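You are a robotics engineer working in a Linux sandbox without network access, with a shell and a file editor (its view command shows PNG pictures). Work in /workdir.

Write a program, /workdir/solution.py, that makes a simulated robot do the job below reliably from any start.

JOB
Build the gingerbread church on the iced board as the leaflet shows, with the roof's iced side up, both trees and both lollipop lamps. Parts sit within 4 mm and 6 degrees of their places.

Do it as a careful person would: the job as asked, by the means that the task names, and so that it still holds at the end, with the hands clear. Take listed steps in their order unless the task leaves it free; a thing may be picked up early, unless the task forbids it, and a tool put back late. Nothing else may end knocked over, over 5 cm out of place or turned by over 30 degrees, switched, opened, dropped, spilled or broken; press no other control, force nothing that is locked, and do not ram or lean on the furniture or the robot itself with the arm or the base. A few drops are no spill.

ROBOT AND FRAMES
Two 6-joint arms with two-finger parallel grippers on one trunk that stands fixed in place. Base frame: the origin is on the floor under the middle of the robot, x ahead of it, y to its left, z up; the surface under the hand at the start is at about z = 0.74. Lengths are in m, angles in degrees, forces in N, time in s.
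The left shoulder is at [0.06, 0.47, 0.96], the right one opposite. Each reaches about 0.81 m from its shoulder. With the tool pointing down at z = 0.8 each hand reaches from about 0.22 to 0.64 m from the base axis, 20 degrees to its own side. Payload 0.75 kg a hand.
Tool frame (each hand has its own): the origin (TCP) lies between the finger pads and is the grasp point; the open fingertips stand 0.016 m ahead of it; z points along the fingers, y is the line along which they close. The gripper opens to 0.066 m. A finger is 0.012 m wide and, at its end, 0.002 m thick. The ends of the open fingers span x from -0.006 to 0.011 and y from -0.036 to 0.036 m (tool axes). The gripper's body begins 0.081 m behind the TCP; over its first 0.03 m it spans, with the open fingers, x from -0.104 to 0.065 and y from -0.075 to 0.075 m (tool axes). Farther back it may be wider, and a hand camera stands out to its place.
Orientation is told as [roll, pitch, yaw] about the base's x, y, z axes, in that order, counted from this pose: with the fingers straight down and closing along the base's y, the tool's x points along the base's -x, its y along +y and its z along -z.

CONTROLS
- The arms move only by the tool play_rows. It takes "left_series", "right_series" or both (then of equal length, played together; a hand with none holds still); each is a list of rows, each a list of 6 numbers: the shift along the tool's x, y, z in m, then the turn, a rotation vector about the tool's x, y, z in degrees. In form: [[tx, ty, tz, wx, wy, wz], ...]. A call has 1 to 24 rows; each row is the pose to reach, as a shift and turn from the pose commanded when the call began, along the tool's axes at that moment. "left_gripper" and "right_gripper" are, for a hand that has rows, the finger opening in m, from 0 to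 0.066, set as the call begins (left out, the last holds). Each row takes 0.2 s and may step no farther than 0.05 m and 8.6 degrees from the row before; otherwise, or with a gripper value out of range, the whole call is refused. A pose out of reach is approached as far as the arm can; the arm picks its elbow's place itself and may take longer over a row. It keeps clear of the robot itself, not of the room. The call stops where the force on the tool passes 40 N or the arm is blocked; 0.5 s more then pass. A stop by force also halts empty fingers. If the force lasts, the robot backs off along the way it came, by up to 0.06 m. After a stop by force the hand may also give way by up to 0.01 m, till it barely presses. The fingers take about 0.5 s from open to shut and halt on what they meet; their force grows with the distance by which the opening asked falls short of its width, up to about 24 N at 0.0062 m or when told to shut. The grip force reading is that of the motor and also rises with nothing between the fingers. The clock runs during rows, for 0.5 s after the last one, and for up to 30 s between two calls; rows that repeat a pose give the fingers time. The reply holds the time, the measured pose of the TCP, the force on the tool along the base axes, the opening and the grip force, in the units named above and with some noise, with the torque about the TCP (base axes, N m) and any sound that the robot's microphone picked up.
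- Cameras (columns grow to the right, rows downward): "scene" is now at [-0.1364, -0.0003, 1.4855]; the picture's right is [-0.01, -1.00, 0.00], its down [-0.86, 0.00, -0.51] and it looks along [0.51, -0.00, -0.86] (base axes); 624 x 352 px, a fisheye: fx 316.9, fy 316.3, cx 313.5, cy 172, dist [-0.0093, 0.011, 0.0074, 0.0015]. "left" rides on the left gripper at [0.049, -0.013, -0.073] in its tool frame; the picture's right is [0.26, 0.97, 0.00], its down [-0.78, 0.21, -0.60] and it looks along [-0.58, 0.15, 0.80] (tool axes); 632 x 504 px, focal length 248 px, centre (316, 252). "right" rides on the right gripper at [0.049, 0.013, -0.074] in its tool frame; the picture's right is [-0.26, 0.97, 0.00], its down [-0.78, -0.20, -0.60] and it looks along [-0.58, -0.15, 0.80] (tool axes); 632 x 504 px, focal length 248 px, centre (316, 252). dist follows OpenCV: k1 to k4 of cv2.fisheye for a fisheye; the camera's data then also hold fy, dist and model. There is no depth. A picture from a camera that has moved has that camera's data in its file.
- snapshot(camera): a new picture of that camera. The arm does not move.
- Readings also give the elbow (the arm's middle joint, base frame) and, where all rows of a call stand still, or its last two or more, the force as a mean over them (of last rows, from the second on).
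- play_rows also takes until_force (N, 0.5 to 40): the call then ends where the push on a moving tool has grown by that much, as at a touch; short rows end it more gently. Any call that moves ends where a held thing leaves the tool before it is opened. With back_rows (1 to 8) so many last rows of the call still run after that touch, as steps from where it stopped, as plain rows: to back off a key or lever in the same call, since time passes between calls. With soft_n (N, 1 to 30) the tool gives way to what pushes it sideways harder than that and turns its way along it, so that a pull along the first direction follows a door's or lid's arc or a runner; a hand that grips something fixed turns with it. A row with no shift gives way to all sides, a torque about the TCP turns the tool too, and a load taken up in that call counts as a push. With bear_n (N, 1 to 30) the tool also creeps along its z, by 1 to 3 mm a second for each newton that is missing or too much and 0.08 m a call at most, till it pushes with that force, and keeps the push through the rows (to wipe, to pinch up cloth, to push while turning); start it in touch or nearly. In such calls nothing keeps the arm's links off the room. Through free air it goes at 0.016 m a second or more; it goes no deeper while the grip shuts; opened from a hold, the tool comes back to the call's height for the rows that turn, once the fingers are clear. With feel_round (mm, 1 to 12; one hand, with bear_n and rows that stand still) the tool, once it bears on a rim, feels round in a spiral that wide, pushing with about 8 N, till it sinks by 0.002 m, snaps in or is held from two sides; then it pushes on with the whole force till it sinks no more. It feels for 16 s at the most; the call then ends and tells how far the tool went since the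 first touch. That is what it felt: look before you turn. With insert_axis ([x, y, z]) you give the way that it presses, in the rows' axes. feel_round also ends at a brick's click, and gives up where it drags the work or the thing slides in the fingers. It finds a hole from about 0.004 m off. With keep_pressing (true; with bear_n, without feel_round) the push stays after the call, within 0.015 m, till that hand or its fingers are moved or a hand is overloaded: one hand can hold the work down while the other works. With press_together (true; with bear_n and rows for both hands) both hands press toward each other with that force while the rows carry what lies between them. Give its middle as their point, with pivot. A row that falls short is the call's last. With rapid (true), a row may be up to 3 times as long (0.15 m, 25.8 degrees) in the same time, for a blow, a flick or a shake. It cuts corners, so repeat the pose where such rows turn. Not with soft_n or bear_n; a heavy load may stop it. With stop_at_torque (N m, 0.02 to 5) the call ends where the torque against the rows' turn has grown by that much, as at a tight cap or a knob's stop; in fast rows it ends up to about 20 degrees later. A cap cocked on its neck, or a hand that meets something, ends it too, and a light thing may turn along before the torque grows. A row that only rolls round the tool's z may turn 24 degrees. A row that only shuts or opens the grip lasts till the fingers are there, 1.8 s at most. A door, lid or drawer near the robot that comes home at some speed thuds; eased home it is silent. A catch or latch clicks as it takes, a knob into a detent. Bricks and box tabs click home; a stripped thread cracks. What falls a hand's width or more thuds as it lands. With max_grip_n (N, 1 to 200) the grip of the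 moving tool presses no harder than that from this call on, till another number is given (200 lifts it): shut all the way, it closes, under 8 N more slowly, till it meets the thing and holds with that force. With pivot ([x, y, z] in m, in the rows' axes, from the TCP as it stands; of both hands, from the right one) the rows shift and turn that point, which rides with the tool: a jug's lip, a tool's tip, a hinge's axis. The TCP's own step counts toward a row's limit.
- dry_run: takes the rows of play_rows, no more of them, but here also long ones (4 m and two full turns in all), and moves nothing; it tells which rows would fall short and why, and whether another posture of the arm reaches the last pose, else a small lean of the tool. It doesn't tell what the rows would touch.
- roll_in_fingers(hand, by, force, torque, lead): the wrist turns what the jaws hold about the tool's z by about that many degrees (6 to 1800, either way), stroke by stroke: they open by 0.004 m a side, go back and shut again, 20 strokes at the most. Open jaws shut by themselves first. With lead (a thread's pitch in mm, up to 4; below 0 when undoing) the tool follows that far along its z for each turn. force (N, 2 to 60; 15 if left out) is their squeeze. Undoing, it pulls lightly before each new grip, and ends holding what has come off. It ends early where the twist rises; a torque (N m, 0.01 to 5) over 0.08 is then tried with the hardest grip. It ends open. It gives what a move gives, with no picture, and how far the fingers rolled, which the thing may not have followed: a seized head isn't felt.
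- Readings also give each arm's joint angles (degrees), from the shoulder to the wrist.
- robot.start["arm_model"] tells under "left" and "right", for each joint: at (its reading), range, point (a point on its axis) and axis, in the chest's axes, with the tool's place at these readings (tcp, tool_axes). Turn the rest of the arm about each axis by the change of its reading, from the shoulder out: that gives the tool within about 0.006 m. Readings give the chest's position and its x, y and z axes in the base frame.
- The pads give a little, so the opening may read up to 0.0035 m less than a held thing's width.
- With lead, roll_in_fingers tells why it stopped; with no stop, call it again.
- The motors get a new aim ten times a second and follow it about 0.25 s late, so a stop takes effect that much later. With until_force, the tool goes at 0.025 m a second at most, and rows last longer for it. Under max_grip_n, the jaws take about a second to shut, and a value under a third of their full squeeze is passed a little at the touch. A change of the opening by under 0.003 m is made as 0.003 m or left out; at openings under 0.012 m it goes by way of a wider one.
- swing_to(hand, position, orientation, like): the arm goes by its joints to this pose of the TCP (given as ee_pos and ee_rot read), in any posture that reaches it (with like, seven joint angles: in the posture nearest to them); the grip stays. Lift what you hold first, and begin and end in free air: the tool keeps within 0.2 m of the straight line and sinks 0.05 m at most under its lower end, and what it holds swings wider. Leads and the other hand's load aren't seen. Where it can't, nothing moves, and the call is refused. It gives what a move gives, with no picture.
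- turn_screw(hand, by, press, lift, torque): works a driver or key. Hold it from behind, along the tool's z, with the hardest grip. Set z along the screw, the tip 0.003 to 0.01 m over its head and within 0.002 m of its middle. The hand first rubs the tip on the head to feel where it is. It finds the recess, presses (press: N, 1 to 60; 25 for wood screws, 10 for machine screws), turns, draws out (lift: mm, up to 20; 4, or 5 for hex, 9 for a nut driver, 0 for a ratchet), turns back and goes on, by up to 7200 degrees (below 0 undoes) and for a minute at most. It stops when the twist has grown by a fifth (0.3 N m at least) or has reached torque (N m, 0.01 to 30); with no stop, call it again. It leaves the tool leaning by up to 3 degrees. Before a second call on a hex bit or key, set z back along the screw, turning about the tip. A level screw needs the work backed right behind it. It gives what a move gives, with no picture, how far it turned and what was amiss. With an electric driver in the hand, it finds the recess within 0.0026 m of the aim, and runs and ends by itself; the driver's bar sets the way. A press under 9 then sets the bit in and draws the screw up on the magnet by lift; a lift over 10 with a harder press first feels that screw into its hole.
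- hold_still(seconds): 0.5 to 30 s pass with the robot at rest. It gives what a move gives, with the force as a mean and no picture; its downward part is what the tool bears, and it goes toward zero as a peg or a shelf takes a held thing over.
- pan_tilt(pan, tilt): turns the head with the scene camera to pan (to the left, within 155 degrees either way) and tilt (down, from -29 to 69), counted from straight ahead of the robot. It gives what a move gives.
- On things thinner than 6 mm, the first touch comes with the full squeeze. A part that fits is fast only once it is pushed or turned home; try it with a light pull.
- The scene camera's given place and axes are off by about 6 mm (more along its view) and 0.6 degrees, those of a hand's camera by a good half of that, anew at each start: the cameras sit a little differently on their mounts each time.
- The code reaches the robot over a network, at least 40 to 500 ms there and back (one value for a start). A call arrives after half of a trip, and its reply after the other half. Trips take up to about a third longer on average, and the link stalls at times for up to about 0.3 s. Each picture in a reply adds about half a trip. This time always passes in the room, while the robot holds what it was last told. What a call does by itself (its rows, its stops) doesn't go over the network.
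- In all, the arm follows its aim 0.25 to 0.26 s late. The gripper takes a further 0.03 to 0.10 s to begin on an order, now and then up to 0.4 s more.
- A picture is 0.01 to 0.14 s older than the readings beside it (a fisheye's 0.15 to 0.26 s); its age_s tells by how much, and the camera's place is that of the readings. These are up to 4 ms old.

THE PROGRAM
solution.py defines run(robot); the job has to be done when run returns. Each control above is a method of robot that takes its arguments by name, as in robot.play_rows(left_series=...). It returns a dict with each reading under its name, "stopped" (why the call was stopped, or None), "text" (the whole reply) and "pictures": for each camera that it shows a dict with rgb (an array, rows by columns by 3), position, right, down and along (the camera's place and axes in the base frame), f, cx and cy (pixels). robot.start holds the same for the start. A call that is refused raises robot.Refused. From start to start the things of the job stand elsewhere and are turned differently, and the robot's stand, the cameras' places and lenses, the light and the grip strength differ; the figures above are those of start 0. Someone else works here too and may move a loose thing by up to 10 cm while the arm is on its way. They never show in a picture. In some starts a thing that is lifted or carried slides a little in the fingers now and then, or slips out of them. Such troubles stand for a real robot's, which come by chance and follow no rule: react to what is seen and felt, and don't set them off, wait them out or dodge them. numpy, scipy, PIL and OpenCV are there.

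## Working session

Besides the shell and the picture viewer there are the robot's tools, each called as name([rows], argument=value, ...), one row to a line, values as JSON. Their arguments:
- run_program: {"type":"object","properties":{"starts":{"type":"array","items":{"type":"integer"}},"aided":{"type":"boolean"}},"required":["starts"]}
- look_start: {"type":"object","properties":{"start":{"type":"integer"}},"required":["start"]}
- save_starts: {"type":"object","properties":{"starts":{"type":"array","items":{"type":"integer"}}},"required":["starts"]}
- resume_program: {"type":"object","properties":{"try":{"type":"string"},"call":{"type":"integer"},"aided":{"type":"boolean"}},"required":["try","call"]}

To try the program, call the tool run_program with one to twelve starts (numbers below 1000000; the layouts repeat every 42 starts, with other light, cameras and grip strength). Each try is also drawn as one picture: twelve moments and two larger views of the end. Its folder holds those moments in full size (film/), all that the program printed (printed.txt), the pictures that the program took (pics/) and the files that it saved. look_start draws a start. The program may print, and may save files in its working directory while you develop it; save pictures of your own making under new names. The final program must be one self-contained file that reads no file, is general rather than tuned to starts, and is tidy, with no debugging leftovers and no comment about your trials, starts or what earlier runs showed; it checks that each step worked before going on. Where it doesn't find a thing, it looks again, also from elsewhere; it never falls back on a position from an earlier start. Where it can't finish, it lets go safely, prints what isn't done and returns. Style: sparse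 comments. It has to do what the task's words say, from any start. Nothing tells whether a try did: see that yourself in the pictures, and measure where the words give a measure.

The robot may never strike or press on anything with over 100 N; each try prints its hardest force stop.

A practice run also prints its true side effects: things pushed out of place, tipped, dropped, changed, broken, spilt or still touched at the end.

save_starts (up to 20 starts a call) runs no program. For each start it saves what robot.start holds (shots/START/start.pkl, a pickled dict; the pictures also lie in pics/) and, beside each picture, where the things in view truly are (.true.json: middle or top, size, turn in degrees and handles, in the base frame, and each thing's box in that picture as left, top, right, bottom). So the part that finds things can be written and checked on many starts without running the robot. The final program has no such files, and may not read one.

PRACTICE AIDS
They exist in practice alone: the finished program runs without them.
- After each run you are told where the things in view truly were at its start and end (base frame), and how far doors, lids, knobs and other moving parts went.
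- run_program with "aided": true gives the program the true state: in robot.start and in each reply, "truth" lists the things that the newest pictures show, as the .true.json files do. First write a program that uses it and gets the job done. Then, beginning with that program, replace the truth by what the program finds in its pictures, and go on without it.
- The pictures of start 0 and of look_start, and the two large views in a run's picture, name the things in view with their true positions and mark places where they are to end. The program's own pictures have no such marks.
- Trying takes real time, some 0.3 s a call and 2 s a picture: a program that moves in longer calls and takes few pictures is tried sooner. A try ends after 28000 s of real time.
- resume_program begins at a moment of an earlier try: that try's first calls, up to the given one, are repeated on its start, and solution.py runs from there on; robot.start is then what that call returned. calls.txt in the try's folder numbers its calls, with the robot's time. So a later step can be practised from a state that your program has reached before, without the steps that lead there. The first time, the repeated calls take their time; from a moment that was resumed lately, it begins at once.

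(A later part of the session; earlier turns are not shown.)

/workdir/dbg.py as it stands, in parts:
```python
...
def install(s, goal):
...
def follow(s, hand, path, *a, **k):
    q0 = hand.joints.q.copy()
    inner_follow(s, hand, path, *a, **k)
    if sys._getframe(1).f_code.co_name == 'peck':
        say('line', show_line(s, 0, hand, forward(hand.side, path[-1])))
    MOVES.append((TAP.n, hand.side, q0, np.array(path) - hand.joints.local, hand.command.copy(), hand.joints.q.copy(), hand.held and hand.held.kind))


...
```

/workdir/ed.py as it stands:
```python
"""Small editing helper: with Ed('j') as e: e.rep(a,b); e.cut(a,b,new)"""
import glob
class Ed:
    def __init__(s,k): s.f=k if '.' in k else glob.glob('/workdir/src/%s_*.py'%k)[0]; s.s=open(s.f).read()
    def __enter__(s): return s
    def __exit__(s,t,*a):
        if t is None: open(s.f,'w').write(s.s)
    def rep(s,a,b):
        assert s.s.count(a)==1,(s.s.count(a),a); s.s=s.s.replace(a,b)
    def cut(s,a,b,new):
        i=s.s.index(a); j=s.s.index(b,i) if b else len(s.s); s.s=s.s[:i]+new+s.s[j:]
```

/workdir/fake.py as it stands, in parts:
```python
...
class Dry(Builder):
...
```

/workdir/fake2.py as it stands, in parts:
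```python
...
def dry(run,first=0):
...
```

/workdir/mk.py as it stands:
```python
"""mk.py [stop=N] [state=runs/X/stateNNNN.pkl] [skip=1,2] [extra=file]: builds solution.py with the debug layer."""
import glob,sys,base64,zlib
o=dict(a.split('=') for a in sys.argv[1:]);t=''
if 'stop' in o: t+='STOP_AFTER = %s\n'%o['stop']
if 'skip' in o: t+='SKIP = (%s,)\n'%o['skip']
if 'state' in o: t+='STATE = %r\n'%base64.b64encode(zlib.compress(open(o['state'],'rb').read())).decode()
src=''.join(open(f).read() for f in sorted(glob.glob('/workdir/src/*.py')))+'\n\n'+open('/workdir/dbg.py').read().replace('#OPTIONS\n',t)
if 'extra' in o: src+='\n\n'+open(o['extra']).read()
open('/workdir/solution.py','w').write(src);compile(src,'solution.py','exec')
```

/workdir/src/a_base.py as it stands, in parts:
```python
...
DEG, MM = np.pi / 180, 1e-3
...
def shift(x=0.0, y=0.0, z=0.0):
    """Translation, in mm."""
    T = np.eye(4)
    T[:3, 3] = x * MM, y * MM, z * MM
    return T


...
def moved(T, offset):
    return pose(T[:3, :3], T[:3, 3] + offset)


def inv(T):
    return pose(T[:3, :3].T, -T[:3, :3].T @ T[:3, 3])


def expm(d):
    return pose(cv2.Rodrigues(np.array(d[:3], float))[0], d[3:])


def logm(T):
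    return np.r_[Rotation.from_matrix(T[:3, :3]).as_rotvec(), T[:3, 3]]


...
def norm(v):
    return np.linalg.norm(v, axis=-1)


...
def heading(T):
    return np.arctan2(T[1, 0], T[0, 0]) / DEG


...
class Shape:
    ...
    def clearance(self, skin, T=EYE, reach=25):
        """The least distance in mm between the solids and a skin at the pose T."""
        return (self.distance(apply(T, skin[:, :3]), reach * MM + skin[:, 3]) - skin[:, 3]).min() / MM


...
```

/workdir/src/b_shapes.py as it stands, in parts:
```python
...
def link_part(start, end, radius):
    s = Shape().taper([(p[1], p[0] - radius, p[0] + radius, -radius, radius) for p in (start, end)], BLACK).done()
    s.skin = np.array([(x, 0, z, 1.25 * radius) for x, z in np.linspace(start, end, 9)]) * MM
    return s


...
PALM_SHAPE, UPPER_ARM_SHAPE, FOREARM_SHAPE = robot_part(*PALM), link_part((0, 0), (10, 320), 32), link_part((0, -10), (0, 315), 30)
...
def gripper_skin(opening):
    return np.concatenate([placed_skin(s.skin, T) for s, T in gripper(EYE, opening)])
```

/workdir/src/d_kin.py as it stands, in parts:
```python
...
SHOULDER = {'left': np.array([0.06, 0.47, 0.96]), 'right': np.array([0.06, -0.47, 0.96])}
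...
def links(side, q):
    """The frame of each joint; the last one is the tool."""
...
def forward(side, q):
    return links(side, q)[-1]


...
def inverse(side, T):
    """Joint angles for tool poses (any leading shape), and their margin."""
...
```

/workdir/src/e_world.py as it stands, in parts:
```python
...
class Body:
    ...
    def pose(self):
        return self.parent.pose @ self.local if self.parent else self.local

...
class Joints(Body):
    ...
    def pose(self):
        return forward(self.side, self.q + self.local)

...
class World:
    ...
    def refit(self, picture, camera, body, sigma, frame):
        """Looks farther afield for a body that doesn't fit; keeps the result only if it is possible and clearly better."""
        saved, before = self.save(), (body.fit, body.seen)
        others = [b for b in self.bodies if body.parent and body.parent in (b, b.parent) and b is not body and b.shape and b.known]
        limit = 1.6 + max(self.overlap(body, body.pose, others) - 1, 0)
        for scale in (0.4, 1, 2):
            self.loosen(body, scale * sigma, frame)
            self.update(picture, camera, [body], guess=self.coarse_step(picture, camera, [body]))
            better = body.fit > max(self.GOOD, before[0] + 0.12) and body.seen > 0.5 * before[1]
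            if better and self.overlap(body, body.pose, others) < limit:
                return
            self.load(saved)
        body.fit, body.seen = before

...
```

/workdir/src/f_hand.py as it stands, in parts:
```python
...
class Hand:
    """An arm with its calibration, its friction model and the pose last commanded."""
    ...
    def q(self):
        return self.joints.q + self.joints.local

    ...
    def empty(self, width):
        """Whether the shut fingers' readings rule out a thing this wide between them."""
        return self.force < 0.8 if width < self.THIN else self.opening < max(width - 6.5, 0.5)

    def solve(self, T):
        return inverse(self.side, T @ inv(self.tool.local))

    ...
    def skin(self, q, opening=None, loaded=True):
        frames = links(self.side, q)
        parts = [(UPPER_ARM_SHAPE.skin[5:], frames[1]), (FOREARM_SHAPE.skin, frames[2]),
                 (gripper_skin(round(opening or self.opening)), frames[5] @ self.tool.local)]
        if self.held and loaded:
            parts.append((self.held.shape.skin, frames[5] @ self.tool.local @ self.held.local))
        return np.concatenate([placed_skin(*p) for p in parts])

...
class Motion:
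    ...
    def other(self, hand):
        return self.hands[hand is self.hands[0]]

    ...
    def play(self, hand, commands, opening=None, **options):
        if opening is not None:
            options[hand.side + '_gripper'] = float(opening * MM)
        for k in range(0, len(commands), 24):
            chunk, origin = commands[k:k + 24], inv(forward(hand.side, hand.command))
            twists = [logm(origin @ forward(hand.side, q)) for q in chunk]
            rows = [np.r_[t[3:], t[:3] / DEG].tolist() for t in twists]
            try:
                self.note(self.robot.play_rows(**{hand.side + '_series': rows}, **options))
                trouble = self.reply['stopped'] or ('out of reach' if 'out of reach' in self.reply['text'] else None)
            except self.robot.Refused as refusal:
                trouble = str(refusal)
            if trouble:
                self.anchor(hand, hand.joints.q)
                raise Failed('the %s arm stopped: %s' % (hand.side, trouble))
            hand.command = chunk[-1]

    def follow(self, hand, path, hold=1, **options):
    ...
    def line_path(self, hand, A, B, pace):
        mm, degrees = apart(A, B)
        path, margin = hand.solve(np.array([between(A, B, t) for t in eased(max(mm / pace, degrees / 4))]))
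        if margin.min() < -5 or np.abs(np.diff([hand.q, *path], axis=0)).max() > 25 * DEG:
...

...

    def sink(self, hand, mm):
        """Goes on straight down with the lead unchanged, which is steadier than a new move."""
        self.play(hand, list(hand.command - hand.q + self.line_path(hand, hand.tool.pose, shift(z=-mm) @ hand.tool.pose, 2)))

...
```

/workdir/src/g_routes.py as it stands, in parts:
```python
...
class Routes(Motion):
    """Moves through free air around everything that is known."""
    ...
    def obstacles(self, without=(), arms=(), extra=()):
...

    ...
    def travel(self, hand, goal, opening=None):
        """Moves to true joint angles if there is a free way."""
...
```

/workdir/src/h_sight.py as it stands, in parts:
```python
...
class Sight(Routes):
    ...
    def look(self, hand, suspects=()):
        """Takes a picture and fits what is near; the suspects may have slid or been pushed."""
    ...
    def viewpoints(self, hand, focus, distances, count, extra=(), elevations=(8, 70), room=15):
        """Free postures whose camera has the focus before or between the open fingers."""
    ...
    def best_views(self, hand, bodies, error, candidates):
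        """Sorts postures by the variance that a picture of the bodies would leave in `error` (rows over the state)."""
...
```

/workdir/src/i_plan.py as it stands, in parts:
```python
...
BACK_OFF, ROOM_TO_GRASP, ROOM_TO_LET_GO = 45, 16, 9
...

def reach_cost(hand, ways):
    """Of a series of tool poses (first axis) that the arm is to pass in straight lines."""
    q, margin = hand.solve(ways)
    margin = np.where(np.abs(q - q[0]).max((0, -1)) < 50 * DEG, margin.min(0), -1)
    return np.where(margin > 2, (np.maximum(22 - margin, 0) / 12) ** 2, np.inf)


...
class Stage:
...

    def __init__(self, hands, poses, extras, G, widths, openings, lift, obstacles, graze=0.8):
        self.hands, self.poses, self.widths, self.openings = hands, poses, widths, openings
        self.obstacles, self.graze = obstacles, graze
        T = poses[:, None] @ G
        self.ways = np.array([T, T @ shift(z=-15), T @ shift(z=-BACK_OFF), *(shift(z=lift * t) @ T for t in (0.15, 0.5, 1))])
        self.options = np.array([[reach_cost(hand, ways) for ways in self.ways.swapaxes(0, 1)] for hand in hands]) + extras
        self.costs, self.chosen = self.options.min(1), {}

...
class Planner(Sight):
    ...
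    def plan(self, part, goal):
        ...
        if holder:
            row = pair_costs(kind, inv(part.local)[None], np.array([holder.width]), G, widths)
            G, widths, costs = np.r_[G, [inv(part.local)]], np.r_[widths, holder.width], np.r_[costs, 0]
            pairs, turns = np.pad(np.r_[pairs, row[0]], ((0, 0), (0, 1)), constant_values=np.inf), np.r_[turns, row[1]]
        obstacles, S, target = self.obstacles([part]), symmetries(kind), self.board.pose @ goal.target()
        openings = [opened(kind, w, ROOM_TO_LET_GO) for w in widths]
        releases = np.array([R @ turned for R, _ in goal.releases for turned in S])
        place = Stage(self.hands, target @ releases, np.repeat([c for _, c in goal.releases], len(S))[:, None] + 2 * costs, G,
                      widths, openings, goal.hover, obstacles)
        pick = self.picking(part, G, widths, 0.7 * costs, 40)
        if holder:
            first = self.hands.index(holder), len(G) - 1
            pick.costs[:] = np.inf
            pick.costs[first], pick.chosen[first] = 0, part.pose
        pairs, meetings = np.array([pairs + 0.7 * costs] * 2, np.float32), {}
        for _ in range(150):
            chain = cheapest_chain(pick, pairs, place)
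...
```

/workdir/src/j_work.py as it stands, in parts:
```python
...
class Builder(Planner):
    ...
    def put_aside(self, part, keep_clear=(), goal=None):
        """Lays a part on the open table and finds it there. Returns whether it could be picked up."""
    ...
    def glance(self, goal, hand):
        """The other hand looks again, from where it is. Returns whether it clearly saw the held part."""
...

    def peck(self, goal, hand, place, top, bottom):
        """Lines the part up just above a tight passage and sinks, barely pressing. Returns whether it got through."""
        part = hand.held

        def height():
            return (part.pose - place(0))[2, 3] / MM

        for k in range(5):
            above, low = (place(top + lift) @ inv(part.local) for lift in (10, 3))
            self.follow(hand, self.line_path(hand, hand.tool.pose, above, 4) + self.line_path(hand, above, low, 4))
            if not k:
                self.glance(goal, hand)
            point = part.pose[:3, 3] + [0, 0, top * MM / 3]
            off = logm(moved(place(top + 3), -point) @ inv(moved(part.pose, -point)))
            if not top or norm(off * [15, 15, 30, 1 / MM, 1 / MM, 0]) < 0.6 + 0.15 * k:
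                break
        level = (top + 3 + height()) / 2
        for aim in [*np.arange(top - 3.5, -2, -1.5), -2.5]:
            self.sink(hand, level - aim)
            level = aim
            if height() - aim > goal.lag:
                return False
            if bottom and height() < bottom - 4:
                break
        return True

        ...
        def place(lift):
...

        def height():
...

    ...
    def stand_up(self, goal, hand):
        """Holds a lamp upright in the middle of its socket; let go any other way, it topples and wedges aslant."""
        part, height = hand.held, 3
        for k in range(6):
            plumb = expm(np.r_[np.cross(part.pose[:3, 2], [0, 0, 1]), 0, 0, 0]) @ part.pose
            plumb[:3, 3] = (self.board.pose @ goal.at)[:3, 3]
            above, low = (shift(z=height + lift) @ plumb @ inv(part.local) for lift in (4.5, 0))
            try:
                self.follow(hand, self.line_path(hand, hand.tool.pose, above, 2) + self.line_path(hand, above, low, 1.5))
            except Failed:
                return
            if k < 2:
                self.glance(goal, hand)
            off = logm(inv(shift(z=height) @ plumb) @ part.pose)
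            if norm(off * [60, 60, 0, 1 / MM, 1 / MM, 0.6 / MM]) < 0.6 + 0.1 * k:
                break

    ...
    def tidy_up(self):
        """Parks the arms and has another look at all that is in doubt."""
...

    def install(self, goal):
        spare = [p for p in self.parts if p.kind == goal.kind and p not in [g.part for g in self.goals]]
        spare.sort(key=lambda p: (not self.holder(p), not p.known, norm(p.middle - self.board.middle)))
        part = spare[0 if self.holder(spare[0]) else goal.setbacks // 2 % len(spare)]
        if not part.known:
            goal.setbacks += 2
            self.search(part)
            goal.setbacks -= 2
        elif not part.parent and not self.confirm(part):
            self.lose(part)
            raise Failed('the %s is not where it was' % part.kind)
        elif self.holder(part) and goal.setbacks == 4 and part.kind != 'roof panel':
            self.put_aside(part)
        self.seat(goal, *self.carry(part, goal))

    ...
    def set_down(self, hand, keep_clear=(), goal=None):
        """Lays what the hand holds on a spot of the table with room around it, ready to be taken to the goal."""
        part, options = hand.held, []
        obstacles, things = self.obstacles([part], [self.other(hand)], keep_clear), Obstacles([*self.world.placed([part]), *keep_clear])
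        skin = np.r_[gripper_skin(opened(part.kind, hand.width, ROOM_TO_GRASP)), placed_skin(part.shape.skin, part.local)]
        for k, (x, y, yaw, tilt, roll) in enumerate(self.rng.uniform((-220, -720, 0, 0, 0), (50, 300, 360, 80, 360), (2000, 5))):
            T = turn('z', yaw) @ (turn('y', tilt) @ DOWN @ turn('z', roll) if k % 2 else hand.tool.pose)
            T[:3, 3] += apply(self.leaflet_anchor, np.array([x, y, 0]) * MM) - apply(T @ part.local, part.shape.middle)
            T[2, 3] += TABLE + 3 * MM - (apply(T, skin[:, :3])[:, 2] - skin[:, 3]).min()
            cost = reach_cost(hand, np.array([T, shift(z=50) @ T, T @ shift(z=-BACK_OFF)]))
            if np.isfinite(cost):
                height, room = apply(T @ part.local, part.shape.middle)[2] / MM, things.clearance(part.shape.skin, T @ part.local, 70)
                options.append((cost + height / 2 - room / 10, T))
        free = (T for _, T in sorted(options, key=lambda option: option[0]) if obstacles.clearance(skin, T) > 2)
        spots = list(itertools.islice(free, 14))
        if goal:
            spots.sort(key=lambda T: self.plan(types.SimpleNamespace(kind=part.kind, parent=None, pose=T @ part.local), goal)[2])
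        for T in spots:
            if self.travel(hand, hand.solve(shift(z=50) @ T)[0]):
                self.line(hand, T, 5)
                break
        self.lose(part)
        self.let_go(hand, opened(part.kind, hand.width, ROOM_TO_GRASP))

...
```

```bash
cd /workdir && cat fake.py; cat dev.py; cat hv.py
```

```text
"""Kinematic stand-in for the robot, with vision replaced by the truth: tests planning only."""
from dev import *
import warnings;warnings.simplefilter("ignore")
class Fake:
    class Refused(Exception): pass
    def __init__(s,n):
        s.start=start(n);s.T={d:read_tool(s.start,d) for d in SIDES};s.open={d:.066 for d in SIDES};s.calls=0;s.rows=0;s.width=6
    def reply(s):
        r={'stopped':None,'text':''};s.calls+=1
        for d in SIDES:
            r[d+'_ee_pos']=s.T[d][:3,3].tolist();r[d+'_ee_rot']=Rotation.from_matrix((s.T[d]@DOWN)[:3,:3]).as_euler('xyz',degrees=True).tolist();r[d+'_opening']=s.open[d];r[d+'_gripper_force']=5
        return r
    def pan_tilt(s,**k): return s.reply()
    def swing_to(s,hand,position,orientation,like):
        s.T[hand]=pose(Rotation.from_euler('xyz',orientation,degrees=True).as_matrix(),position)@DOWN;return s.reply()
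    def play_rows(s,**k):
        for d in SIDES:
            if d+'_series' in k:
                R=np.array(k[d+'_series']);P=[EYE]+[expm(np.r_[r[3:]*DEG,r[:3]]) for r in R];s.rows+=len(R)
                for a,b in zip(P,P[1:]):
                    mm,dg=apart(a,b);assert mm<50 and dg<8.6,(mm,dg)
                s.T[d]=s.T[d]@P[-1]
                if d+'_gripper' in k: s.open[d]=k[d+'_gripper'] or (s.width-2)*MM
        return s.reply()
LAY=pickle.load(open('tmp/loose.pkl','rb')) if os.path.exists('tmp/loose.pkl') else {}
class Dry(Builder):
    def __init__(s,n):
        super().__init__(Fake(n));s.n=n;s.notes=[];s.looks=0
        for h in s.hands: h.lead[:]=0;h.learn=lambda *a:None
    def survey(s):
        L=true_layout(s.n)
        for h in s.hands: s.anchor(h,s.home(h))
        for b in [s.board]+s.trays: s.world.attach(b,None,L[b.kind],level(.3,1))
        for b in s.parts: b.known=b.parent is not None
        for b,T in zip(s.parts[-4:],loose_poses(s.n,L)): s.world.attach(b,None,T,level(1,1))
        s.leaflet_anchor=s.trays[0].pose;s.surveyed=True
    def look(s,hand,suspects=()):
        s.looks+=1
        for b in s.things: b.fit,b.seen=.8,100
        return True
    def watch(s,hand,focus,bodies,error,distances=(140,270),suspects=(),**limits):
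        v=s.viewpoints(hand,focus,distances,3,**limits)
        if not any(s.travel(hand,q,66) for q in v): s.notes.append('noview')
        s.world.P*=1e-3
        return s.look(hand)
    def search(s,part): part.known=True;part.local=shift(z=-2.5)@part.local;s.notes.append('aside %s'%(part.middle*1000).round())
    def close_on(s,hand,body,G,width): s.robot.width=width;super().close_on(hand,body,G,width)
    def plan(s,part,goal):
        t=time.time();holds,rel,c=super().plan(part,goal)
        if isinstance(part,Body) and part.parent not in [h.tool for h in s.hands]: s.notes.append(''.join(h[0].side[0].upper() for h in holds)+'%.0f'%c+('(%.0fs)'%(time.time()-t) if time.time()-t>5 else ''))
        return holds,rel,c
def rest(kind,R,xy,z0):
    T=R.copy();T[:3,3]=np.r_[xy,z0-apply(R,SHAPES[kind].corners)[:,2].min()];return T
def loose_poses(n,L):
    out=[L['right tray']@shift(-230,-20,6),L['right tray']@shift(-230,-110,0)];rng=np.random.default_rng(n)
    if n%42 in (11,18,20,28,41): out[1]=L['right tray']@rest('spire',turn('z',rng.uniform(0,360))@turn('y',99),[-.23,-.11],0)
    lol=LAY[n%42][:2];out+=lol
    for x in (-145,-210)[:2-len(lol)]: out.append(L['left tray']@shift(x,0,0))
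    return out
if __name__=='__main__':
    for n in map(int,sys.argv[1:]):
        t=time.time();B=Dry(n);B.survey();x0=B.board.pose[0,3]
        try:
            B.draw_board_near()
            for g in B.goals: B.tidy_up();B.install(g)
        except Failed as e: B.notes.append('FAILED '+str(e))
        print(n,'bx %.3f->%.3f by %.2f'%(x0,B.board.pose[0,3],B.board.pose[1,3]),' '.join(B.notes),'MB %d'%(__import__('resource').getrusage(0).ru_maxrss/1000),'calls',B.robot.calls,'rows',B.robot.rows,'%.0fs'%(time.time()-t),flush=True)
import sys,pickle,time,glob,os
os.environ['OMP_NUM_THREADS']='1'
for f in sorted(glob.glob('/workdir/src/*.py')): exec(compile(open(f).read(),f,'exec'))
from tools import snaps,save,grid,label,log,start,truth,load
np.set_printoptions(suppress=True,linewidth=200,precision=2)
def draw(pic,found,scale=1,flip=True):
    im=cv2.resize(np.clip(pic.rgb,0,255).astype(np.uint8),None,fx=scale,fy=scale,interpolation=cv2.INTER_CUBIC)
    for o in found.values():
        for p,ww in zip(o.pixels,getattr(o,'weight',np.ones(len(o.pixels)))): cv2.circle(im,tuple((((p+.5)*scale-.5)*16).round().astype(int)),int(6*scale),(0,255,255) if ww>.4 else (255,0,255),-1,cv2.LINE_AA,4)
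    return np.ascontiguousarray(im[::-1,::-1]) if flip else im
def true_layout(s):
    t=truth(s);g=lambda n:[x for x in t if x['name']==n]
    nv=sorted(g('nave wall'),key=lambda x:x['centre'][1])[0];tw=sorted(g('tower wall'),key=lambda x:-x['centre'][1]);b=g('iced cake board')[0]
    d=np.array(tw[0]['centre'])-tw[3]['centre'];yaw=np.arctan2(-d[0],d[1])/DEG
    P=lambda c,y:shift(c[0]*1e3,c[1]*1e3,748)@turn('z',y)
    return {'left tray':P(nv['centre'],nv['yaw']),'right tray':P(tw[0]['centre'],yaw),'board':shift(z=2)@P(b['centre'],b['yaw'])}
from dev import *
np.set_printoptions(suppress=True,precision=2,linewidth=220,formatter={'float':lambda v:'%5.2f'%v})
M=pickle.load(open(f'runs/{sys.argv[1]}/moves.pkl','rb'));S=sys.argv[2]
home=inverse(S, shift(370, 450 if S == 'left' else -450, 1070) @ DOWN)[0]
for n,side,q0,path,cmd,q1,held in M:
    if side==S and np.abs(path[-1]-home).max()<12*DEG:
        print(n,'dir',np.sign(path[-1]-path[-3]).astype(int),'cmd-actual',(cmd-q1)/DEG,'err',(q1-path[-1])/DEG)
```

```bash
cd /workdir && grep -h "grip [lr] 0 " runs/06[012]*/log.txt | awk '{print $8,$9}' | sort -k1 -n | head -12; awk '$1>=1085 && $1<=1152' runs/062_start96/log.txt | cut -c1-4,16-190 | grep -v uncertainty | head -70
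```

```text
0.6 0.0
2.4 20.3
2.8 16.1
2.9 17.0
2.9 17.1
2.9 17.1
2.9 17.7
3.0 16.0
3.0 16.5
3.0 16.8
3.0 17.0
3.0 22.8
1085 look l bo0:73/81 letr1:63/421 nawa4:66/45 ga5:59/42 ropa8:80/358 caca9:68/63 lotowa10:72/110 lotowa11:70/57 uptowa12:85/49 uptowa13:81/114 uptrha16:56/11 lo21:6/92 
1087 look l bo0:71/134 letr1:69/174 nawa4:71/80 ga5:71/51 ropa8:74/355 caca9:63/76 lotowa10:67/156 lotowa11:57/15 uptowa13:66/74 lotrha14:70/12 uptrha16:75/27 ca19:56/71 lo21:29/9
1089 look l bo0:72/155 nawa4:75/86 ga5:73/57 ga6:81/26 ropa8:73/287 caca9:56/20 lotowa10:68/155 lotowa11:58/154 uptowa12:86/52 uptowa13:76/169 lotrha14:70/86 lotrha15:69/63 uptrha
1089 confirm lollipop False true-est - (18.7s)
1089 lose lollipop 
1089 checkpoint 1089
1089 ===== 18 lollipop
1092 look l letr1:56/174 lo22:82/110 
1092 confirm lollipop True true-est [ 0.4 -1.3  3. ] tilt 90 yaw -108.0 (5.6s)
1092 plan NONE 
1094 look l letr1:68/29 lo22:77/115 
1094 confirm lollipop True true-est [ 0.4 -1.3  3. ] tilt 90 yaw -108.0 
1097 look l letr1:56/69 lo22:76/128 
1098 grip l 34 -> 34.7 0.1 N 
1099 line l off [  0.7  -0.3  -0.2 mm   0.1  -0.0  -0.1 deg] f [ 0.5 -0.1  0.4]  
1100 line l off [  0.8  -0.6  -0.0 mm  -0.0  -0.1  -0.2 deg] f [ 0.4 -0.5  2.3]  
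1101 grip l 0 -> 16.8 3.2 N 
1101 take lollipop [ -0.2  -0.0   1.8 mm  -0.0  -0.1   0.0 deg] (12.0s)
1102 line l off [ -0.4   1.2  -0.7 mm   0.2   0.4   0.4 deg] f [-0.7  0.7 -4.3]  
1105 line l off [  0.1  -1.1  -0.7 mm  -0.0   0.1   0.0 deg] f [1.7 0.4 1.2]  
1105 lose lollipop 
1107 grip l 21.0 -> 20.8 0.1 N 
1108 grip l 34 -> 33.8 0.0 N 
1109 line l off [  1.1  -1.1   0.8 mm   0.2   0.1  -0.1 deg] f [ 1.1  0.1 -3.7]  
1111 look l letr1:65/201 
1111 hunt lollipop [489. 611. 740.] 0.82 [ 0.62 -0.77  0.11] [-0.  -1.2  6. ] tilt 83 yaw 14.0 
1114 look l letr1:47/308 lo21:82/89 
1117 look l letr1:56/107 lo21:81/98 
1120 look l lo21:85/39 
1123 look l letr1:47/548 lo21:87/43 
1125 look l letr1:55/314 lo21:77/76 
1127 look l  
1129 look l letr1:72/509 lo21:76/54 
1132 look l bo0:62/75 letr1:73/109 ga5:51/32 ga6:69/23 ropa7:68/72 lotowa11:54/99 uptowa12:64/111 uptowa13:78/112 ca19:68/84 
1135 look l letr1:66/233 lo21:79/77 
1138 look l bo0:66/113 letr1:70/262 nawa4:58/51 ga5:85/32 ropa8:42/86 caca9:64/26 lotowa10:56/62 lotowa11:71/102 uptowa13:57/97 lotrha14:68/57 uptrha16:73/65 ca19:68/66 
1138 hunt lollipop [320. 152. 750.] 0.63 [-0.9  -0.41  0.13] - 
1140 look l bo0:72/165 nawa4:74/88 ga5:77/63 ga6:76/26 ropa8:75/297 caca9:74/77 lotowa10:68/159 uptowa13:75/88 lotrha14:60/66 lotrha15:70/39 uptrha16:76/122 uptrha17:83/51 ca19:61
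1142 look l bo0:62/208 ritr2:62/12 ga5:78/47 ga6:76/51 ropa8:79/304 caca9:66/132 lotowa10:68/79 lotowa11:78/68 uptowa13:65/62 lotrha14:57/48 lotrha15:55/48 uptrha16:69/122 uptrha1
1142 confirm lollipop True true-est - (11.2s)
1142 search lollipop (82.1s)
1142 put_aside True (130.7s)
1142 plan NONE 
1144 look l bo0:59/192 ritr2:69/80 ga5:81/44 ga6:81/42 ropa8:81/246 lotowa10:80/37 lotowa11:80/36 lotrha14:52/55 lotrha15:44/10 uptrha16:64/117 uptrha17:46/33 lo22:71/74 
1144 confirm lollipop True true-est - (4.8s)
1144 put_aside False (5.1s)
1144 FAILED in carry no way to carry the lollipop
1146 checkpoint 1146
1146 ===== 18 lollipop
1148 look l bo0:65/138 letr1:69/334 nawa3:50/12 nawa4:66/39 ga5:73/65 ropa7:77/16 ropa8:75/212 caca9:72/70 lotowa10:69/103 lotowa11:69/70 uptowa13:75/79 lotrha14:74/15 uptrha16:79
1148 confirm lollipop True true-est - (5.0s)
1148 plan NONE 
1150 look l bo0:67/193 letr1:70/309 nawa4:75/55 ga5:69/51 ga6:81/50 ropa7:82/11 ropa8:79/185 caca9:66/55 lotowa10:69/114 lotowa11:69/136 uptowa12:87/50 uptowa13:81/136 lotrha14:61
1150 confirm lollipop True true-est - (4.2s)
1150 put_aside False (4.5s)
1150 FAILED in carry no way to carry the lollipop
1151 checkpoint 1151
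1151 ===== 18 lollipop
```

```bash
cd /workdir && awk '$1>=826 && $1<=1085' runs/062_start96/log.txt | cut -c1-4,16-170 | grep -E "=====|plan|lose|hunt|confirm|straighten|placed|put_aside|take|FAILED|NOVIEW|pinch"; echo; awk '$1>=775 && $1<=1000' runs/062_start85/log.txt | cut -c1-4,16-170 | grep -E "=====|plan|lose|hunt|confirm|straighten|placed|put_aside|take|FAILED|NOVIEW|pinch"
```

```text
 838 placed 16 upper tree half [  0.4   0.3  -0.4 mm  -0.0  -0.2   0.1 deg] true-est [ 3.  -1.4  0.4] tilt 0 yaw 0.0
 841 ===== 17 upper tree half
 841 plan r [ 3.  0. 61.] dir [-0. -0. -1.] release [ -0.0   0.0  20.0 mm   0.0  -0.0 180.0 deg] cost 1.1 
 847 take upper tree half [ -0.3  -0.0   0.3 mm  -0.0  -0.2   0.0 deg] (8.7s)
 848 plan r [ 3.  0. 61.] dir [ 0.  0. -1.] release [  0.0  -0.0  20.0 mm  -0.0  -0.0 180.0 deg] cost 0.8 
 878 watch NOVIEW 
 889 placed 17 upper tree half [  0.2  -0.3  -0.4 mm   0.1  -0.1   0.0 deg] true-est [ 2.9 -0.5  0.4] tilt 0 yaw 180.0
 893 ===== 18 lollipop
 895 confirm lollipop True true-est - 
 895 plan NONE 
 897 confirm lollipop True true-est - 
 904 take lollipop [ -2.6  -0.0  -1.2 mm   0.0  -0.5   0.0 deg] (12.8s)
 908 lose lollipop 
 915 hunt lollipop [513. 192. 744.] 0.81 [ 0.32 -0.95  0.02] - 
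 921 confirm lollipop True true-est - (19.9s)
 921 put_aside True (88.3s)
 921 plan NONE 
 923 confirm lollipop True true-est - (5.7s)
 931 take lollipop [ -3.6  -0.0   0.1 mm   0.0  -0.5  -0.0 deg] (17.0s)
 935 lose lollipop 
 942 hunt lollipop [343. 618. 742.] 0.77 [ 0.86 -0.49  0.12] - 
 947 confirm lollipop True true-est - (12.2s)
 947 put_aside True (86.3s)
 947 plan l [-7.  0. 69.] dir [ 0.71 -0.02 -0.71] release [  0.0   0.0   4.2 mm  -0.0  -0.0 166.6 deg] cost 5.4 
 954 take lollipop [ -0.2   0.0   2.1 mm   0.0   0.3   0.0 deg] (14.4s)
 955 plan l [-5.  0. 68.] dir [ 0.7  -0.02 -0.71] release [  0.0   0.0   4.2 mm  -0.0  -0.0 165.0 deg] cost 0.1 
 958 watch NOVIEW 
 958 watch NOVIEW 
 958 watch NOVIEW 
 970 watch NOVIEW 
 970 watch NOVIEW 
 970 watch NOVIEW 
 982 placed 18 lollipop [ -0.3  -0.0  -1.1 mm   4.6   5.0   0.6 deg] true-est -
 990 confirm lollipop True true-est - (18.7s)
 997 take lollipop [ -1.1   0.0   1.5 mm  -0.0  -0.0   0.0 deg] (16.4s)
1015 straighten lollipop [ -0.2   0.2  -1.1 mm   8.7   2.7  -0.7 deg] (123.5s)
1022 confirm lollipop True true-est - (13.7s)
1028 take lollipop [ -1.8  -0.0   1.7 mm   0.0  -0.1  -0.0 deg] (13.5s)
1046 straighten lollipop [ -0.1   0.7  -1.4 mm   9.0   2.1   0.1 deg] (103.2s)
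1056 confirm lollipop True true-est - (19.7s)
1062 take lollipop [ -0.6   0.0   1.2 mm  -0.0   0.0  -0.0 deg] (12.4s)
1066 watch NOVIEW 
1080 straighten lollipop [ -0.0  -0.0   0.0 mm   0.0   0.0   0.0 deg] (113.6s)

 775 placed 16 upper tree half [ -0.1   0.0  -0.4 mm   0.2   0.0   0.9 deg] true-est [5.4 0.7 0.8] tilt 0 yaw 2.0
 779 ===== 17 upper tree half
 779 plan r [ 3. -0. 61.] dir [ 0.  0. -1.] release [ -0.0  -0.0  20.0 mm   0.0   0.0 180.0 deg] cost 1.5 
 785 take upper tree half [ -0.6   0.0  -0.9 mm  -0.0  -0.2   0.0 deg] (8.6s)
 786 plan r [ 4.  0. 62.] dir [ 0. -0. -1.] release [  0.0   0.0  20.0 mm   0.0   0.0 180.0 deg] cost 0.6 
 824 placed 17 upper tree half [ -0.8  -0.8   0.3 mm   0.0  -0.0   0.1 deg] true-est [4.8 0.5 0.1] tilt 0 yaw -180.0
 827 ===== 18 lollipop
 829 confirm lollipop True true-est - 
 829 plan NONE 
 831 confirm lollipop True true-est [ 6.7 -0.3  0.2] tilt 90 yaw 77.0 
 837 take lollipop [  1.4   0.0   0.4 mm  -0.0   0.3   0.0 deg] (8.5s)
 841 lose lollipop 
 847 hunt lollipop [538.  29. 748.] 0.76 [-0.21  0.98  0.06] [4.8 0.4 0.7] tilt 90 yaw 12.0 
 852 confirm lollipop True true-est [ 5.  -0.1 -0. ] tilt 90 yaw 12.0 (9.9s)
 852 put_aside True (69.6s)
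 852 plan NONE 
 854 confirm lollipop True true-est [4.9 0.1 0.2] tilt 90 yaw 12.0 
 864 take lollipop [ -1.9  -0.0  -0.4 mm  -0.0  -0.3   0.0 deg] (13.6s)
 868 lose lollipop 
 875 hunt lollipop [379. 595. 744.] 0.81 [-0.65  0.76  0.03] - 
 880 confirm lollipop True true-est - (12.2s)
 880 put_aside True (74.8s)
 880 plan l [-7.  0. 69.] dir [ 0.71 -0.01 -0.71] release [ -0.0   0.0   4.2 mm  -0.0  -0.0 165.7 deg] cost 34.4 
 888 take lollipop [ -0.2   0.0   0.8 mm   0.0  -0.2   0.0 deg] (15.4s)
 889 plan l [-6.  0. 69.] dir [ 0.71 -0.01 -0.71] release [ -0.0   0.0   4.2 mm  -0.0  -0.0 165.0 deg] cost 0.2 
 893 watch NOVIEW 
 893 watch NOVIEW 
 893 watch NOVIEW 
 903 watch NOVIEW 
 903 watch NOVIEW 
 903 watch NOVIEW 
 916 placed 18 lollipop [ -0.1   0.3   0.0 mm  -1.0  -2.3   0.8 deg] true-est -
 918 ===== 19 lollipop
 920 confirm lollipop True true-est [ 7.3 -1.  -0.6] tilt 92 yaw 52.0 
 920 plan l [-12.  -0.  62.] dir [ 0.87  0.01 -0.5 ] release [  0.0   0.0   4.2 mm  -0.0  -0.0 -30.8 deg] cost 4.3 
 927 take lollipop [  0.2   0.0  -0.7 mm   0.0   0.2  -0.0 deg] (11.0s)
 928 plan l [-13.  -0.  62.] dir [ 0.87  0.01 -0.5 ] release [  0.0   0.0   4.2 mm  -0.0  -0.0 -30.0 deg] cost 0.0 
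 962 placed 19 lollipop [ -0.1   0.2  -0.2 mm  -0.2  -4.1   0.2 deg] true-est [6.  0.  0.2] tilt 4 yaw -163.0
 970 confirm lollipop True true-est [ 5.9 -0.1 -0.2] tilt 4 yaw -163.0 (15.5s)
 978 take lollipop [  1.4   0.0   1.8 mm   0.0   0.5  -0.0 deg] (20.2s)
 997 straighten lollipop [ -0.2   0.3  -0.3 mm   2.6  -8.0  -0.5 deg] (113.5s)
```

```bash
cd /workdir && cat > tmp/e64.py <<'EOF'
from ed import Ed
with Ed('f') as e:
    e.rep("self.opening < max(width - 6.5, 0.5)", "self.opening < max(width - 6.5, 1.5)")
    e.rep("""            chunk, origin = commands[k:k + 24], inv(forward(hand.side, hand.command))
            twists = [logm(origin @ forward(hand.side, q)) for q in chunk]
            rows = [np.r_[t[3:], t[:3] / DEG].tolist() for t in twists]
""", """            origin = forward(hand.side, hand.command)
            twists = [logm(inv(origin) @ forward(hand.side, q)) for q in commands[k:k + 24]]
            rows = np.array([np.r_[t[3:].round(4), (t[:3] / DEG).round(2)] for t in twists])  # As the robot rounds them.
""")
    e.rep("{hand.side + '_series': rows}", "{hand.side + '_series': rows.tolist()}")
    e.rep("            hand.command = chunk[-1]\n", "            hand.command = inverse(hand.side, origin @ expm(np.r_[rows[-1, 3:] * DEG, rows[-1, :3]]))[0]\n")
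with Ed('b') as e:
    e.rep("1.25 * radius) for x", "radius + 13) for x")
with Ed('e') as e:
    e.rep("        for scale in (0.4, 1, 2):\n", "        for scale in (0.4, 1, 2)[:1 + body.seen // 40]:  # A few edges would fit anywhere.\n")
with Ed('i') as e:
    e.rep('''def reach_cost(hand, ways):
    """Of a series of tool poses (first axis) that the arm is to pass in straight lines."""
''', '''def reach_cost(hand, ways, elbow=0):
    """Of a series of tool poses (first axis) to be passed in straight lines. With its elbow bent less, the arm is unsteady."""
''')
    e.rep("    return np.where(margin > 2, (np.maximum(22 - margin, 0) / 12) ** 2, np.inf)\n",
          "    stretch = np.maximum(elbow - q[0, ..., 2] / DEG, 0)\n    return np.where(margin > 2, (np.maximum(22 - margin, 0) / 12) ** 2 + (stretch / 8) ** 2, np.inf)\n")
    e.rep("lift, obstacles, graze=0.8):", "lift, obstacles, graze=0.8, elbow=0):")
    e.rep("[[reach_cost(hand, ways) for ways", "[[reach_cost(hand, ways, elbow) for ways")
    e.rep("widths, openings, goal.hover, obstacles)", "widths, openings, goal.hover, obstacles, elbow=55)")
with Ed('j') as e:
    e.cut("        for k in range(5):\n            above, low = (place(top + lift)", "        level = (top + 3 + height())", """        bias = np.zeros(3)
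        for k in range(8):
            above, low = (place(top + lift) @ inv(part.local) for lift in (10, 3))
            self.dip(hand, moved(above, bias), moved(low, bias), 4)
            bias += [0.4, 0.4, 0] * (low - hand.tool.pose)[:3, 3]
            if not k:
                self.glance(goal, hand)
            point = part.pose[:3, 3] + [0, 0, top * MM / 3]
            off = logm(moved(place(top + 3), -point) @ inv(moved(part.pose, -point)))
            if not top or norm(off * [15, 15, 30, 1 / MM, 1 / MM, 0]) < 0.6 + 0.13 * k:
                break
        else:
            return False
        lag = goal.lag * max(1, norm(hand.tool.pose[:2, 3] - SHOULDER[hand.side][:2]) / 0.48) ** 2
""")
    e.rep("if height() - aim > goal.lag:", "if height() - aim > lag:")
    e.rep("""            above, low = (shift(z=height + lift) @ plumb @ inv(part.local) for lift in (4.5, 0))
            try:
                self.follow(hand, self.line_path(hand, hand.tool.pose, above, 2) + self.line_path(hand, above, low, 1.5))
""", """            if norm((plumb - part.pose)[:2, 3]) > 7 * MM:
                return
            try:
                self.dip(hand, *(shift(z=height + lift) @ plumb @ inv(part.local) for lift in (4.5, 0)), 1.7)
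""")
    e.rep("""    def install(self, goal):
""", """    def install(self, goal):
        for hand in self.hands:
            if hand.held and hand.held.kind != goal.kind:
                self.put_aside(hand.held)
""")
    e.rep("""        free = (T for _, T in sorted(options, key=lambda option: option[0]) if obstacles.clearance(skin, T) > 2)
""", """        free = (T for _, T in sorted(options, key=lambda option: option[0]) if obstacles.clearance(skin, T) > 2
                and all(things.clearance(hand.skin(q, loaded=False)) > 10 for q in hand.solve(np.array([T, T @ shift(z=-BACK_OFF)]))[0]))
""")
with Ed('f') as e:
    e.rep("""    def sink(self, hand, mm):
""", """    def dip(self, hand, above, low, pace):
        \"\"\"Comes to a pose from above, so that the joints always slide the same way.\"\"\"
        self.follow(hand, self.line_path(hand, hand.tool.pose, above, pace) + self.line_path(hand, above, low, pace))

    def sink(self, hand, mm):
""")
with Ed('dbg.py') as e:
    e.rep("if sys._getframe(1).f_code.co_name == 'peck':", "if sys._getframe(2).f_code.co_name == 'peck':")
EOF
PYTHONPATH=. python3 tmp/e64.py
```

```text
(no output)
```

```bash
cd /workdir && python3 mk.py && cp solution.py tmp/sol64.py && python3 - <<'EOF'
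import glob,re
best={}
for d in sorted(glob.glob('runs/0[4-6]*_start*')):
    if glob.glob(d+'/state*.pkl'):
        s=sorted(glob.glob(d+'/state*.pkl'))[0]
        if int(s[-8:-4])<130: best[int(d.split('start')[1])%42]=d[5:]
print(len(best),' '.join(best[k] for k in sorted(best)))
open('tmp/lay.txt','w').write(' '.join(best[k] for k in sorted(best)))
EOF
(timeout 550 python3 fake2.py 18 $(cut -d' ' -f1-20 tmp/lay.txt) > tmp/f1.txt 2>&1 &) ; timeout 550 python3 fake2.py 18 $(cut -d' ' -f21- tmp/lay.txt) > tmp/f2.txt 2>&1; sleep 5; cat tmp/f1.txt tmp/f2.txt
```

```text
21 062_start84 062_start85 062_start86 060_start45 061_start89 062_start90 062_start91 062_start92 061_start52 061_start95 062_start96 061_start56 061_start60 062_start103 062_start104 062_start111 061_start70 062_start116 062_start121 061_start80 061_start81
062_start84 0 [-254.  270.   -1.] [-196.  232.    2.] L15 L3 4s
062_start85 1 [-70. 250.  -2.] [-178.   34.    6.] inf aside [542. 182. 752.] L1 noview L3 15s
062_start86 2 [-118.  -15.    6.] [-207.  171.    6.] L2 L11 4s
061_start81 39 [-189.    0.    7.] [-210.  166.    6.] inf aside [422. 672. 747.] L4 noview inf aside [427. 680. 753.] L1 19s
```

```bash
cd /workdir && sleep 120; cat tmp/f1.txt; df -h /workdir | tail -1; ls runs | wc -l
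```

```text
062_start84 0 [-254.  270.   -1.] [-196.  232.    2.] L15 L3 4s
062_start85 1 [-70. 250.  -2.] [-178.   34.    6.] inf aside [542. 182. 752.] L1 noview L3 15s
062_start86 2 [-118.  -15.    6.] [-207.  171.    6.] L2 L11 4s
060_start45 3 [-118.  -10.    9.] [-193.  -13.    8.] inf aside [484. 520. 747.] L7 noview inf aside [479. 530. 747.] L3 27s
061_start89 5 [-171.   -4.    7.] [-212.    1.   32.] inf aside [393. 636. 748.] L3 L1 13s
062_start90 6 [-113.  266.   -1.] [-179.  105.    6.] L6 L6 3s
062_start91 7 [-178.   11.    6.] UNKNOWN lollipop L4 noview aside [347. 316. 761.] L0 6s
062_start92 8 [-215.   36.    7.] [-214.  -15.    7.] L6 L3 3s
061_start52 10 [-187.  -13.    9.] [-221.  -38.    3.] inf FAILED no free way for the left arm 1s
061_start95 11 [-177.   97.    6.] [-211.  240.   -2.] L6 L9 3s
062_start96 12 [-117.  -34.    2.] [-30. 294.  -1.] inf aside [278. 613. 750.] inf aside [347. 619. 750.] inf aside [487. 607. 749.] L2 noview L4 34s
061_start56 14 [ -8. 303.  -2.] [-191.  229.    2.] inf aside [390. 480. 750.] LR17 aside [543. 450. 766.] LR15 aside [386. 466. 766.] LR14 L3 38s
/dev/vda        252G   12G   70G  15% /
157
```

```bash
cd /workdir && cat tmp/f1.txt | tail -8; cat > tmp/nv.py <<'EOF'
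import sys;sys.path.insert(0,'/workdir')
from fake2 import *
def watch(s,hand,focus,bodies,error,distances=(140,270),suspects=(),**limits):
    v=s.viewpoints(hand,focus,distances,24,**limits)
    v2=s.viewpoints(hand,focus,(270,380),24,**limits)
    ok=any(s.travel(hand,q,66) for q in v[:4])
    if not ok: print('  noview',hand.side,focus,len(v),len(v2),'other q',s.other(hand).q/DEG,'dir',s.other(hand).tool.pose[:3,2])
    s.world.P*=1e-3
    return s.look(hand)
Dry.watch=watch
for run in sys.argv[1:]:
    B=dry(run,18);print(run,B.board.pose[:3,3],heading(B.board.pose))
    for g in B.goals[18:]: B.tidy_up();B.install(g)
    print(B.notes)
EOF
python3 tmp/nv.py 062_start85 060_start45 062_start91 061_start81
```

```text
062_start91 7 [-178.   11.    6.] UNKNOWN lollipop L4 noview aside [347. 316. 761.] L0 6s
062_start92 8 [-215.   36.    7.] [-214.  -15.    7.] L6 L3 3s
061_start52 10 [-187.  -13.    9.] [-221.  -38.    3.] inf FAILED no free way for the left arm 1s
061_start95 11 [-177.   97.    6.] [-211.  240.   -2.] L6 L9 3s
062_start96 12 [-117.  -34.    2.] [-30. 294.  -1.] inf aside [278. 613. 750.] inf aside [347. 619. 750.] inf aside [487. 607. 749.] L2 noview L4 34s
061_start56 14 [ -8. 303.  -2.] [-191.  229.    2.] inf aside [390. 480. 750.] LR17 aside [543. 450. 766.] LR15 aside [386. 466. 766.] LR14 L3 38s
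061_start60 18 [-112.  -19.    2.] [-185.  164.    6.] L6 inf aside [458. 627. 747.] L3 12s
062_start103 19 [-186.   39.    6.] [-112.  -27.    2.] L32 aside [480. 625. 748.] L2 L4 11s
062_start85 [0.35 0.12 0.75] -89.6914805872679
['inf', 'aside [527. 194. 753.]', 'L2', 'L3']
060_start45 [0.35 0.03 0.75] -90.2969278891948
['inf', 'aside [394. 527. 750.]', 'LR29', 'inf', 'aside [485. 502. 750.]', 'L2']
062_start91 [0.35 0.13 0.75] -90.38108038574634
  noview right [0.28 0.18 0.77] 0 24 other q [ -66.71   36.91   89.5    26.29   91.49 -149.81] dir [ 0.19  0.68 -0.71]
['L4', 'aside [347. 316. 761.]', 'L0']
061_start81 [0.35 0.18 0.75] -87.79893407669225
['inf', 'aside [474. 677. 747.]', 'L3', 'inf', 'aside [436. 677. 747.]', 'L3']
```

```bash
cd /workdir && cat > tmp/e65.py <<'EOF'
from ed import Ed
with Ed('h') as e:
    e.rep("""        for q in self.best_views(hand, bodies, error, self.viewpoints(hand, focus, distances, 24, **limits))[:4]:
            if self.travel(hand, q, Hand.WIDE):
                return self.look(hand, suspects)
""", """        for span in (distances, (distances[1], distances[1] + 90)):
            for q in self.best_views(hand, bodies, error, self.viewpoints(hand, focus, span, 24, **limits))[:4]:
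                if self.travel(hand, q, Hand.WIDE):
                    return self.look(hand, suspects)
""")
EOF
PYTHONPATH=. python3 tmp/e65.py; cat > tmp/nv2.py <<'EOF'
import sys;sys.path.insert(0,'/workdir')
from fake2 import *
inner=Routes.route
def route(s,hand,goal,margin):
    r=inner(s,hand,goal,margin)
    if r is None:
        o=s.obstacles([hand.held],[s.other(hand)]);fr=links(hand.side,goal)
        print('no route',hand.side,margin,goal/DEG,'room',o.clearance(hand.skin(goal)),o.clearance(hand.skin(hand.q)),'fore',o.clearance(FOREARM_SHAPE.skin,fr[2]),'upper',o.clearance(UPPER_ARM_SHAPE.skin[5:],fr[1]),'grip',o.clearance(gripper_skin(round(hand.opening)),fr[5]),hand.opening,fr[5][:3,3],fr[5][:3,2])
    return r
Routes.route=route
for run in sys.argv[1:]:
    B=dry(run,18);print(run,B.board.pose[:3,3],heading(B.board.pose))
    for g in B.goals[18:]: B.tidy_up();B.install(g)
    print(B.notes)
EOF
python3 tmp/nv2.py 061_start52 2>&1 | tail -20; tail -7 tmp/f1.txt
```

```text
    if awkward and part.kind in BARRELS and self.put_aside(part, goal=goal):
                                            ~~~~~~~~~~~~~~^^^^^^^^^^^^^^^^^
  File "/workdir/src/j_work.py", line 207, in put_aside
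    if not hand and self.confirm(part) and (hand := self.pick_up(part, 40)):
                                                    ~~~~~~~~~~~~^^^^^^^^^^
  File "/workdir/src/j_work.py", line 201, in pick_up
    self.take(hand, part, inv(part.pose) @ stage.chosen[best] @ G[best[1]], widths[best[1]])
    ~~~~~~~~~^^^^^^^^^^^^^^^^^^^^^^^^^^^^^^^^^^^^^^^^^^^^^^^^^^^^^^^^^^^^^^^^^^^^^^^^^^^^^^^
  File "/workdir/src/j_work.py", line 188, in take
    self.close_on(hand, part, G, width)
    ~~~~~~~~~~~~~^^^^^^^^^^^^^^^^^^^^^^
  File "/workdir/fake.py", line 47, in close_on
    def close_on(s,hand,body,G,width): s.robot.width=width;super().close_on(hand,body,G,width)
                                                           ~~~~~~~~~~~~~~~~^^^^^^^^^^^^^^^^^^^
  File "/workdir/src/j_work.py", line 164, in close_on
    self.go(hand, before, max(free + [narrow]))
    ~~~~~~~^^^^^^^^^^^^^^^^^^^^^^^^^^^^^^^^^^^^
  File "/workdir/src/g_routes.py", line 91, in go
    raise Failed('no free way for the %s arm' % hand.side)
dev.Failed: no free way for the left arm
062_start103 19 [-186.   39.    6.] [-112.  -27.    2.] L32 aside [480. 625. 748.] L2 L4 11s
062_start104 20 [-26. 237.   6.] [-225.   32.    7.] L11 inf aside [484. 626. 749.] L3 13s
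062_start111 27 [-192.   -8.    6.] [-199.  240.    4.] L6 L3 4s
061_start70 28 [-164.  -10.    8.] [ 21. 308.  -1.] inf aside [397. 529. 753.] L3 L3 23s
062_start116 32 [-210.  -32.    4.] [-169.   28.    6.] L20 aside [437. 623. 755.] L1 inf aside [403. 625. 747.] L3 18s
062_start121 37 [-114.  -11.    7.] [-219.  171.    9.] L2 L2 3s
061_start80 38 [-144.  -33.    4.] [-181.  -23.    7.] inf aside [441. 632. 756.] L1 noview inf aside [467. 631. 748.] L2 17s
```

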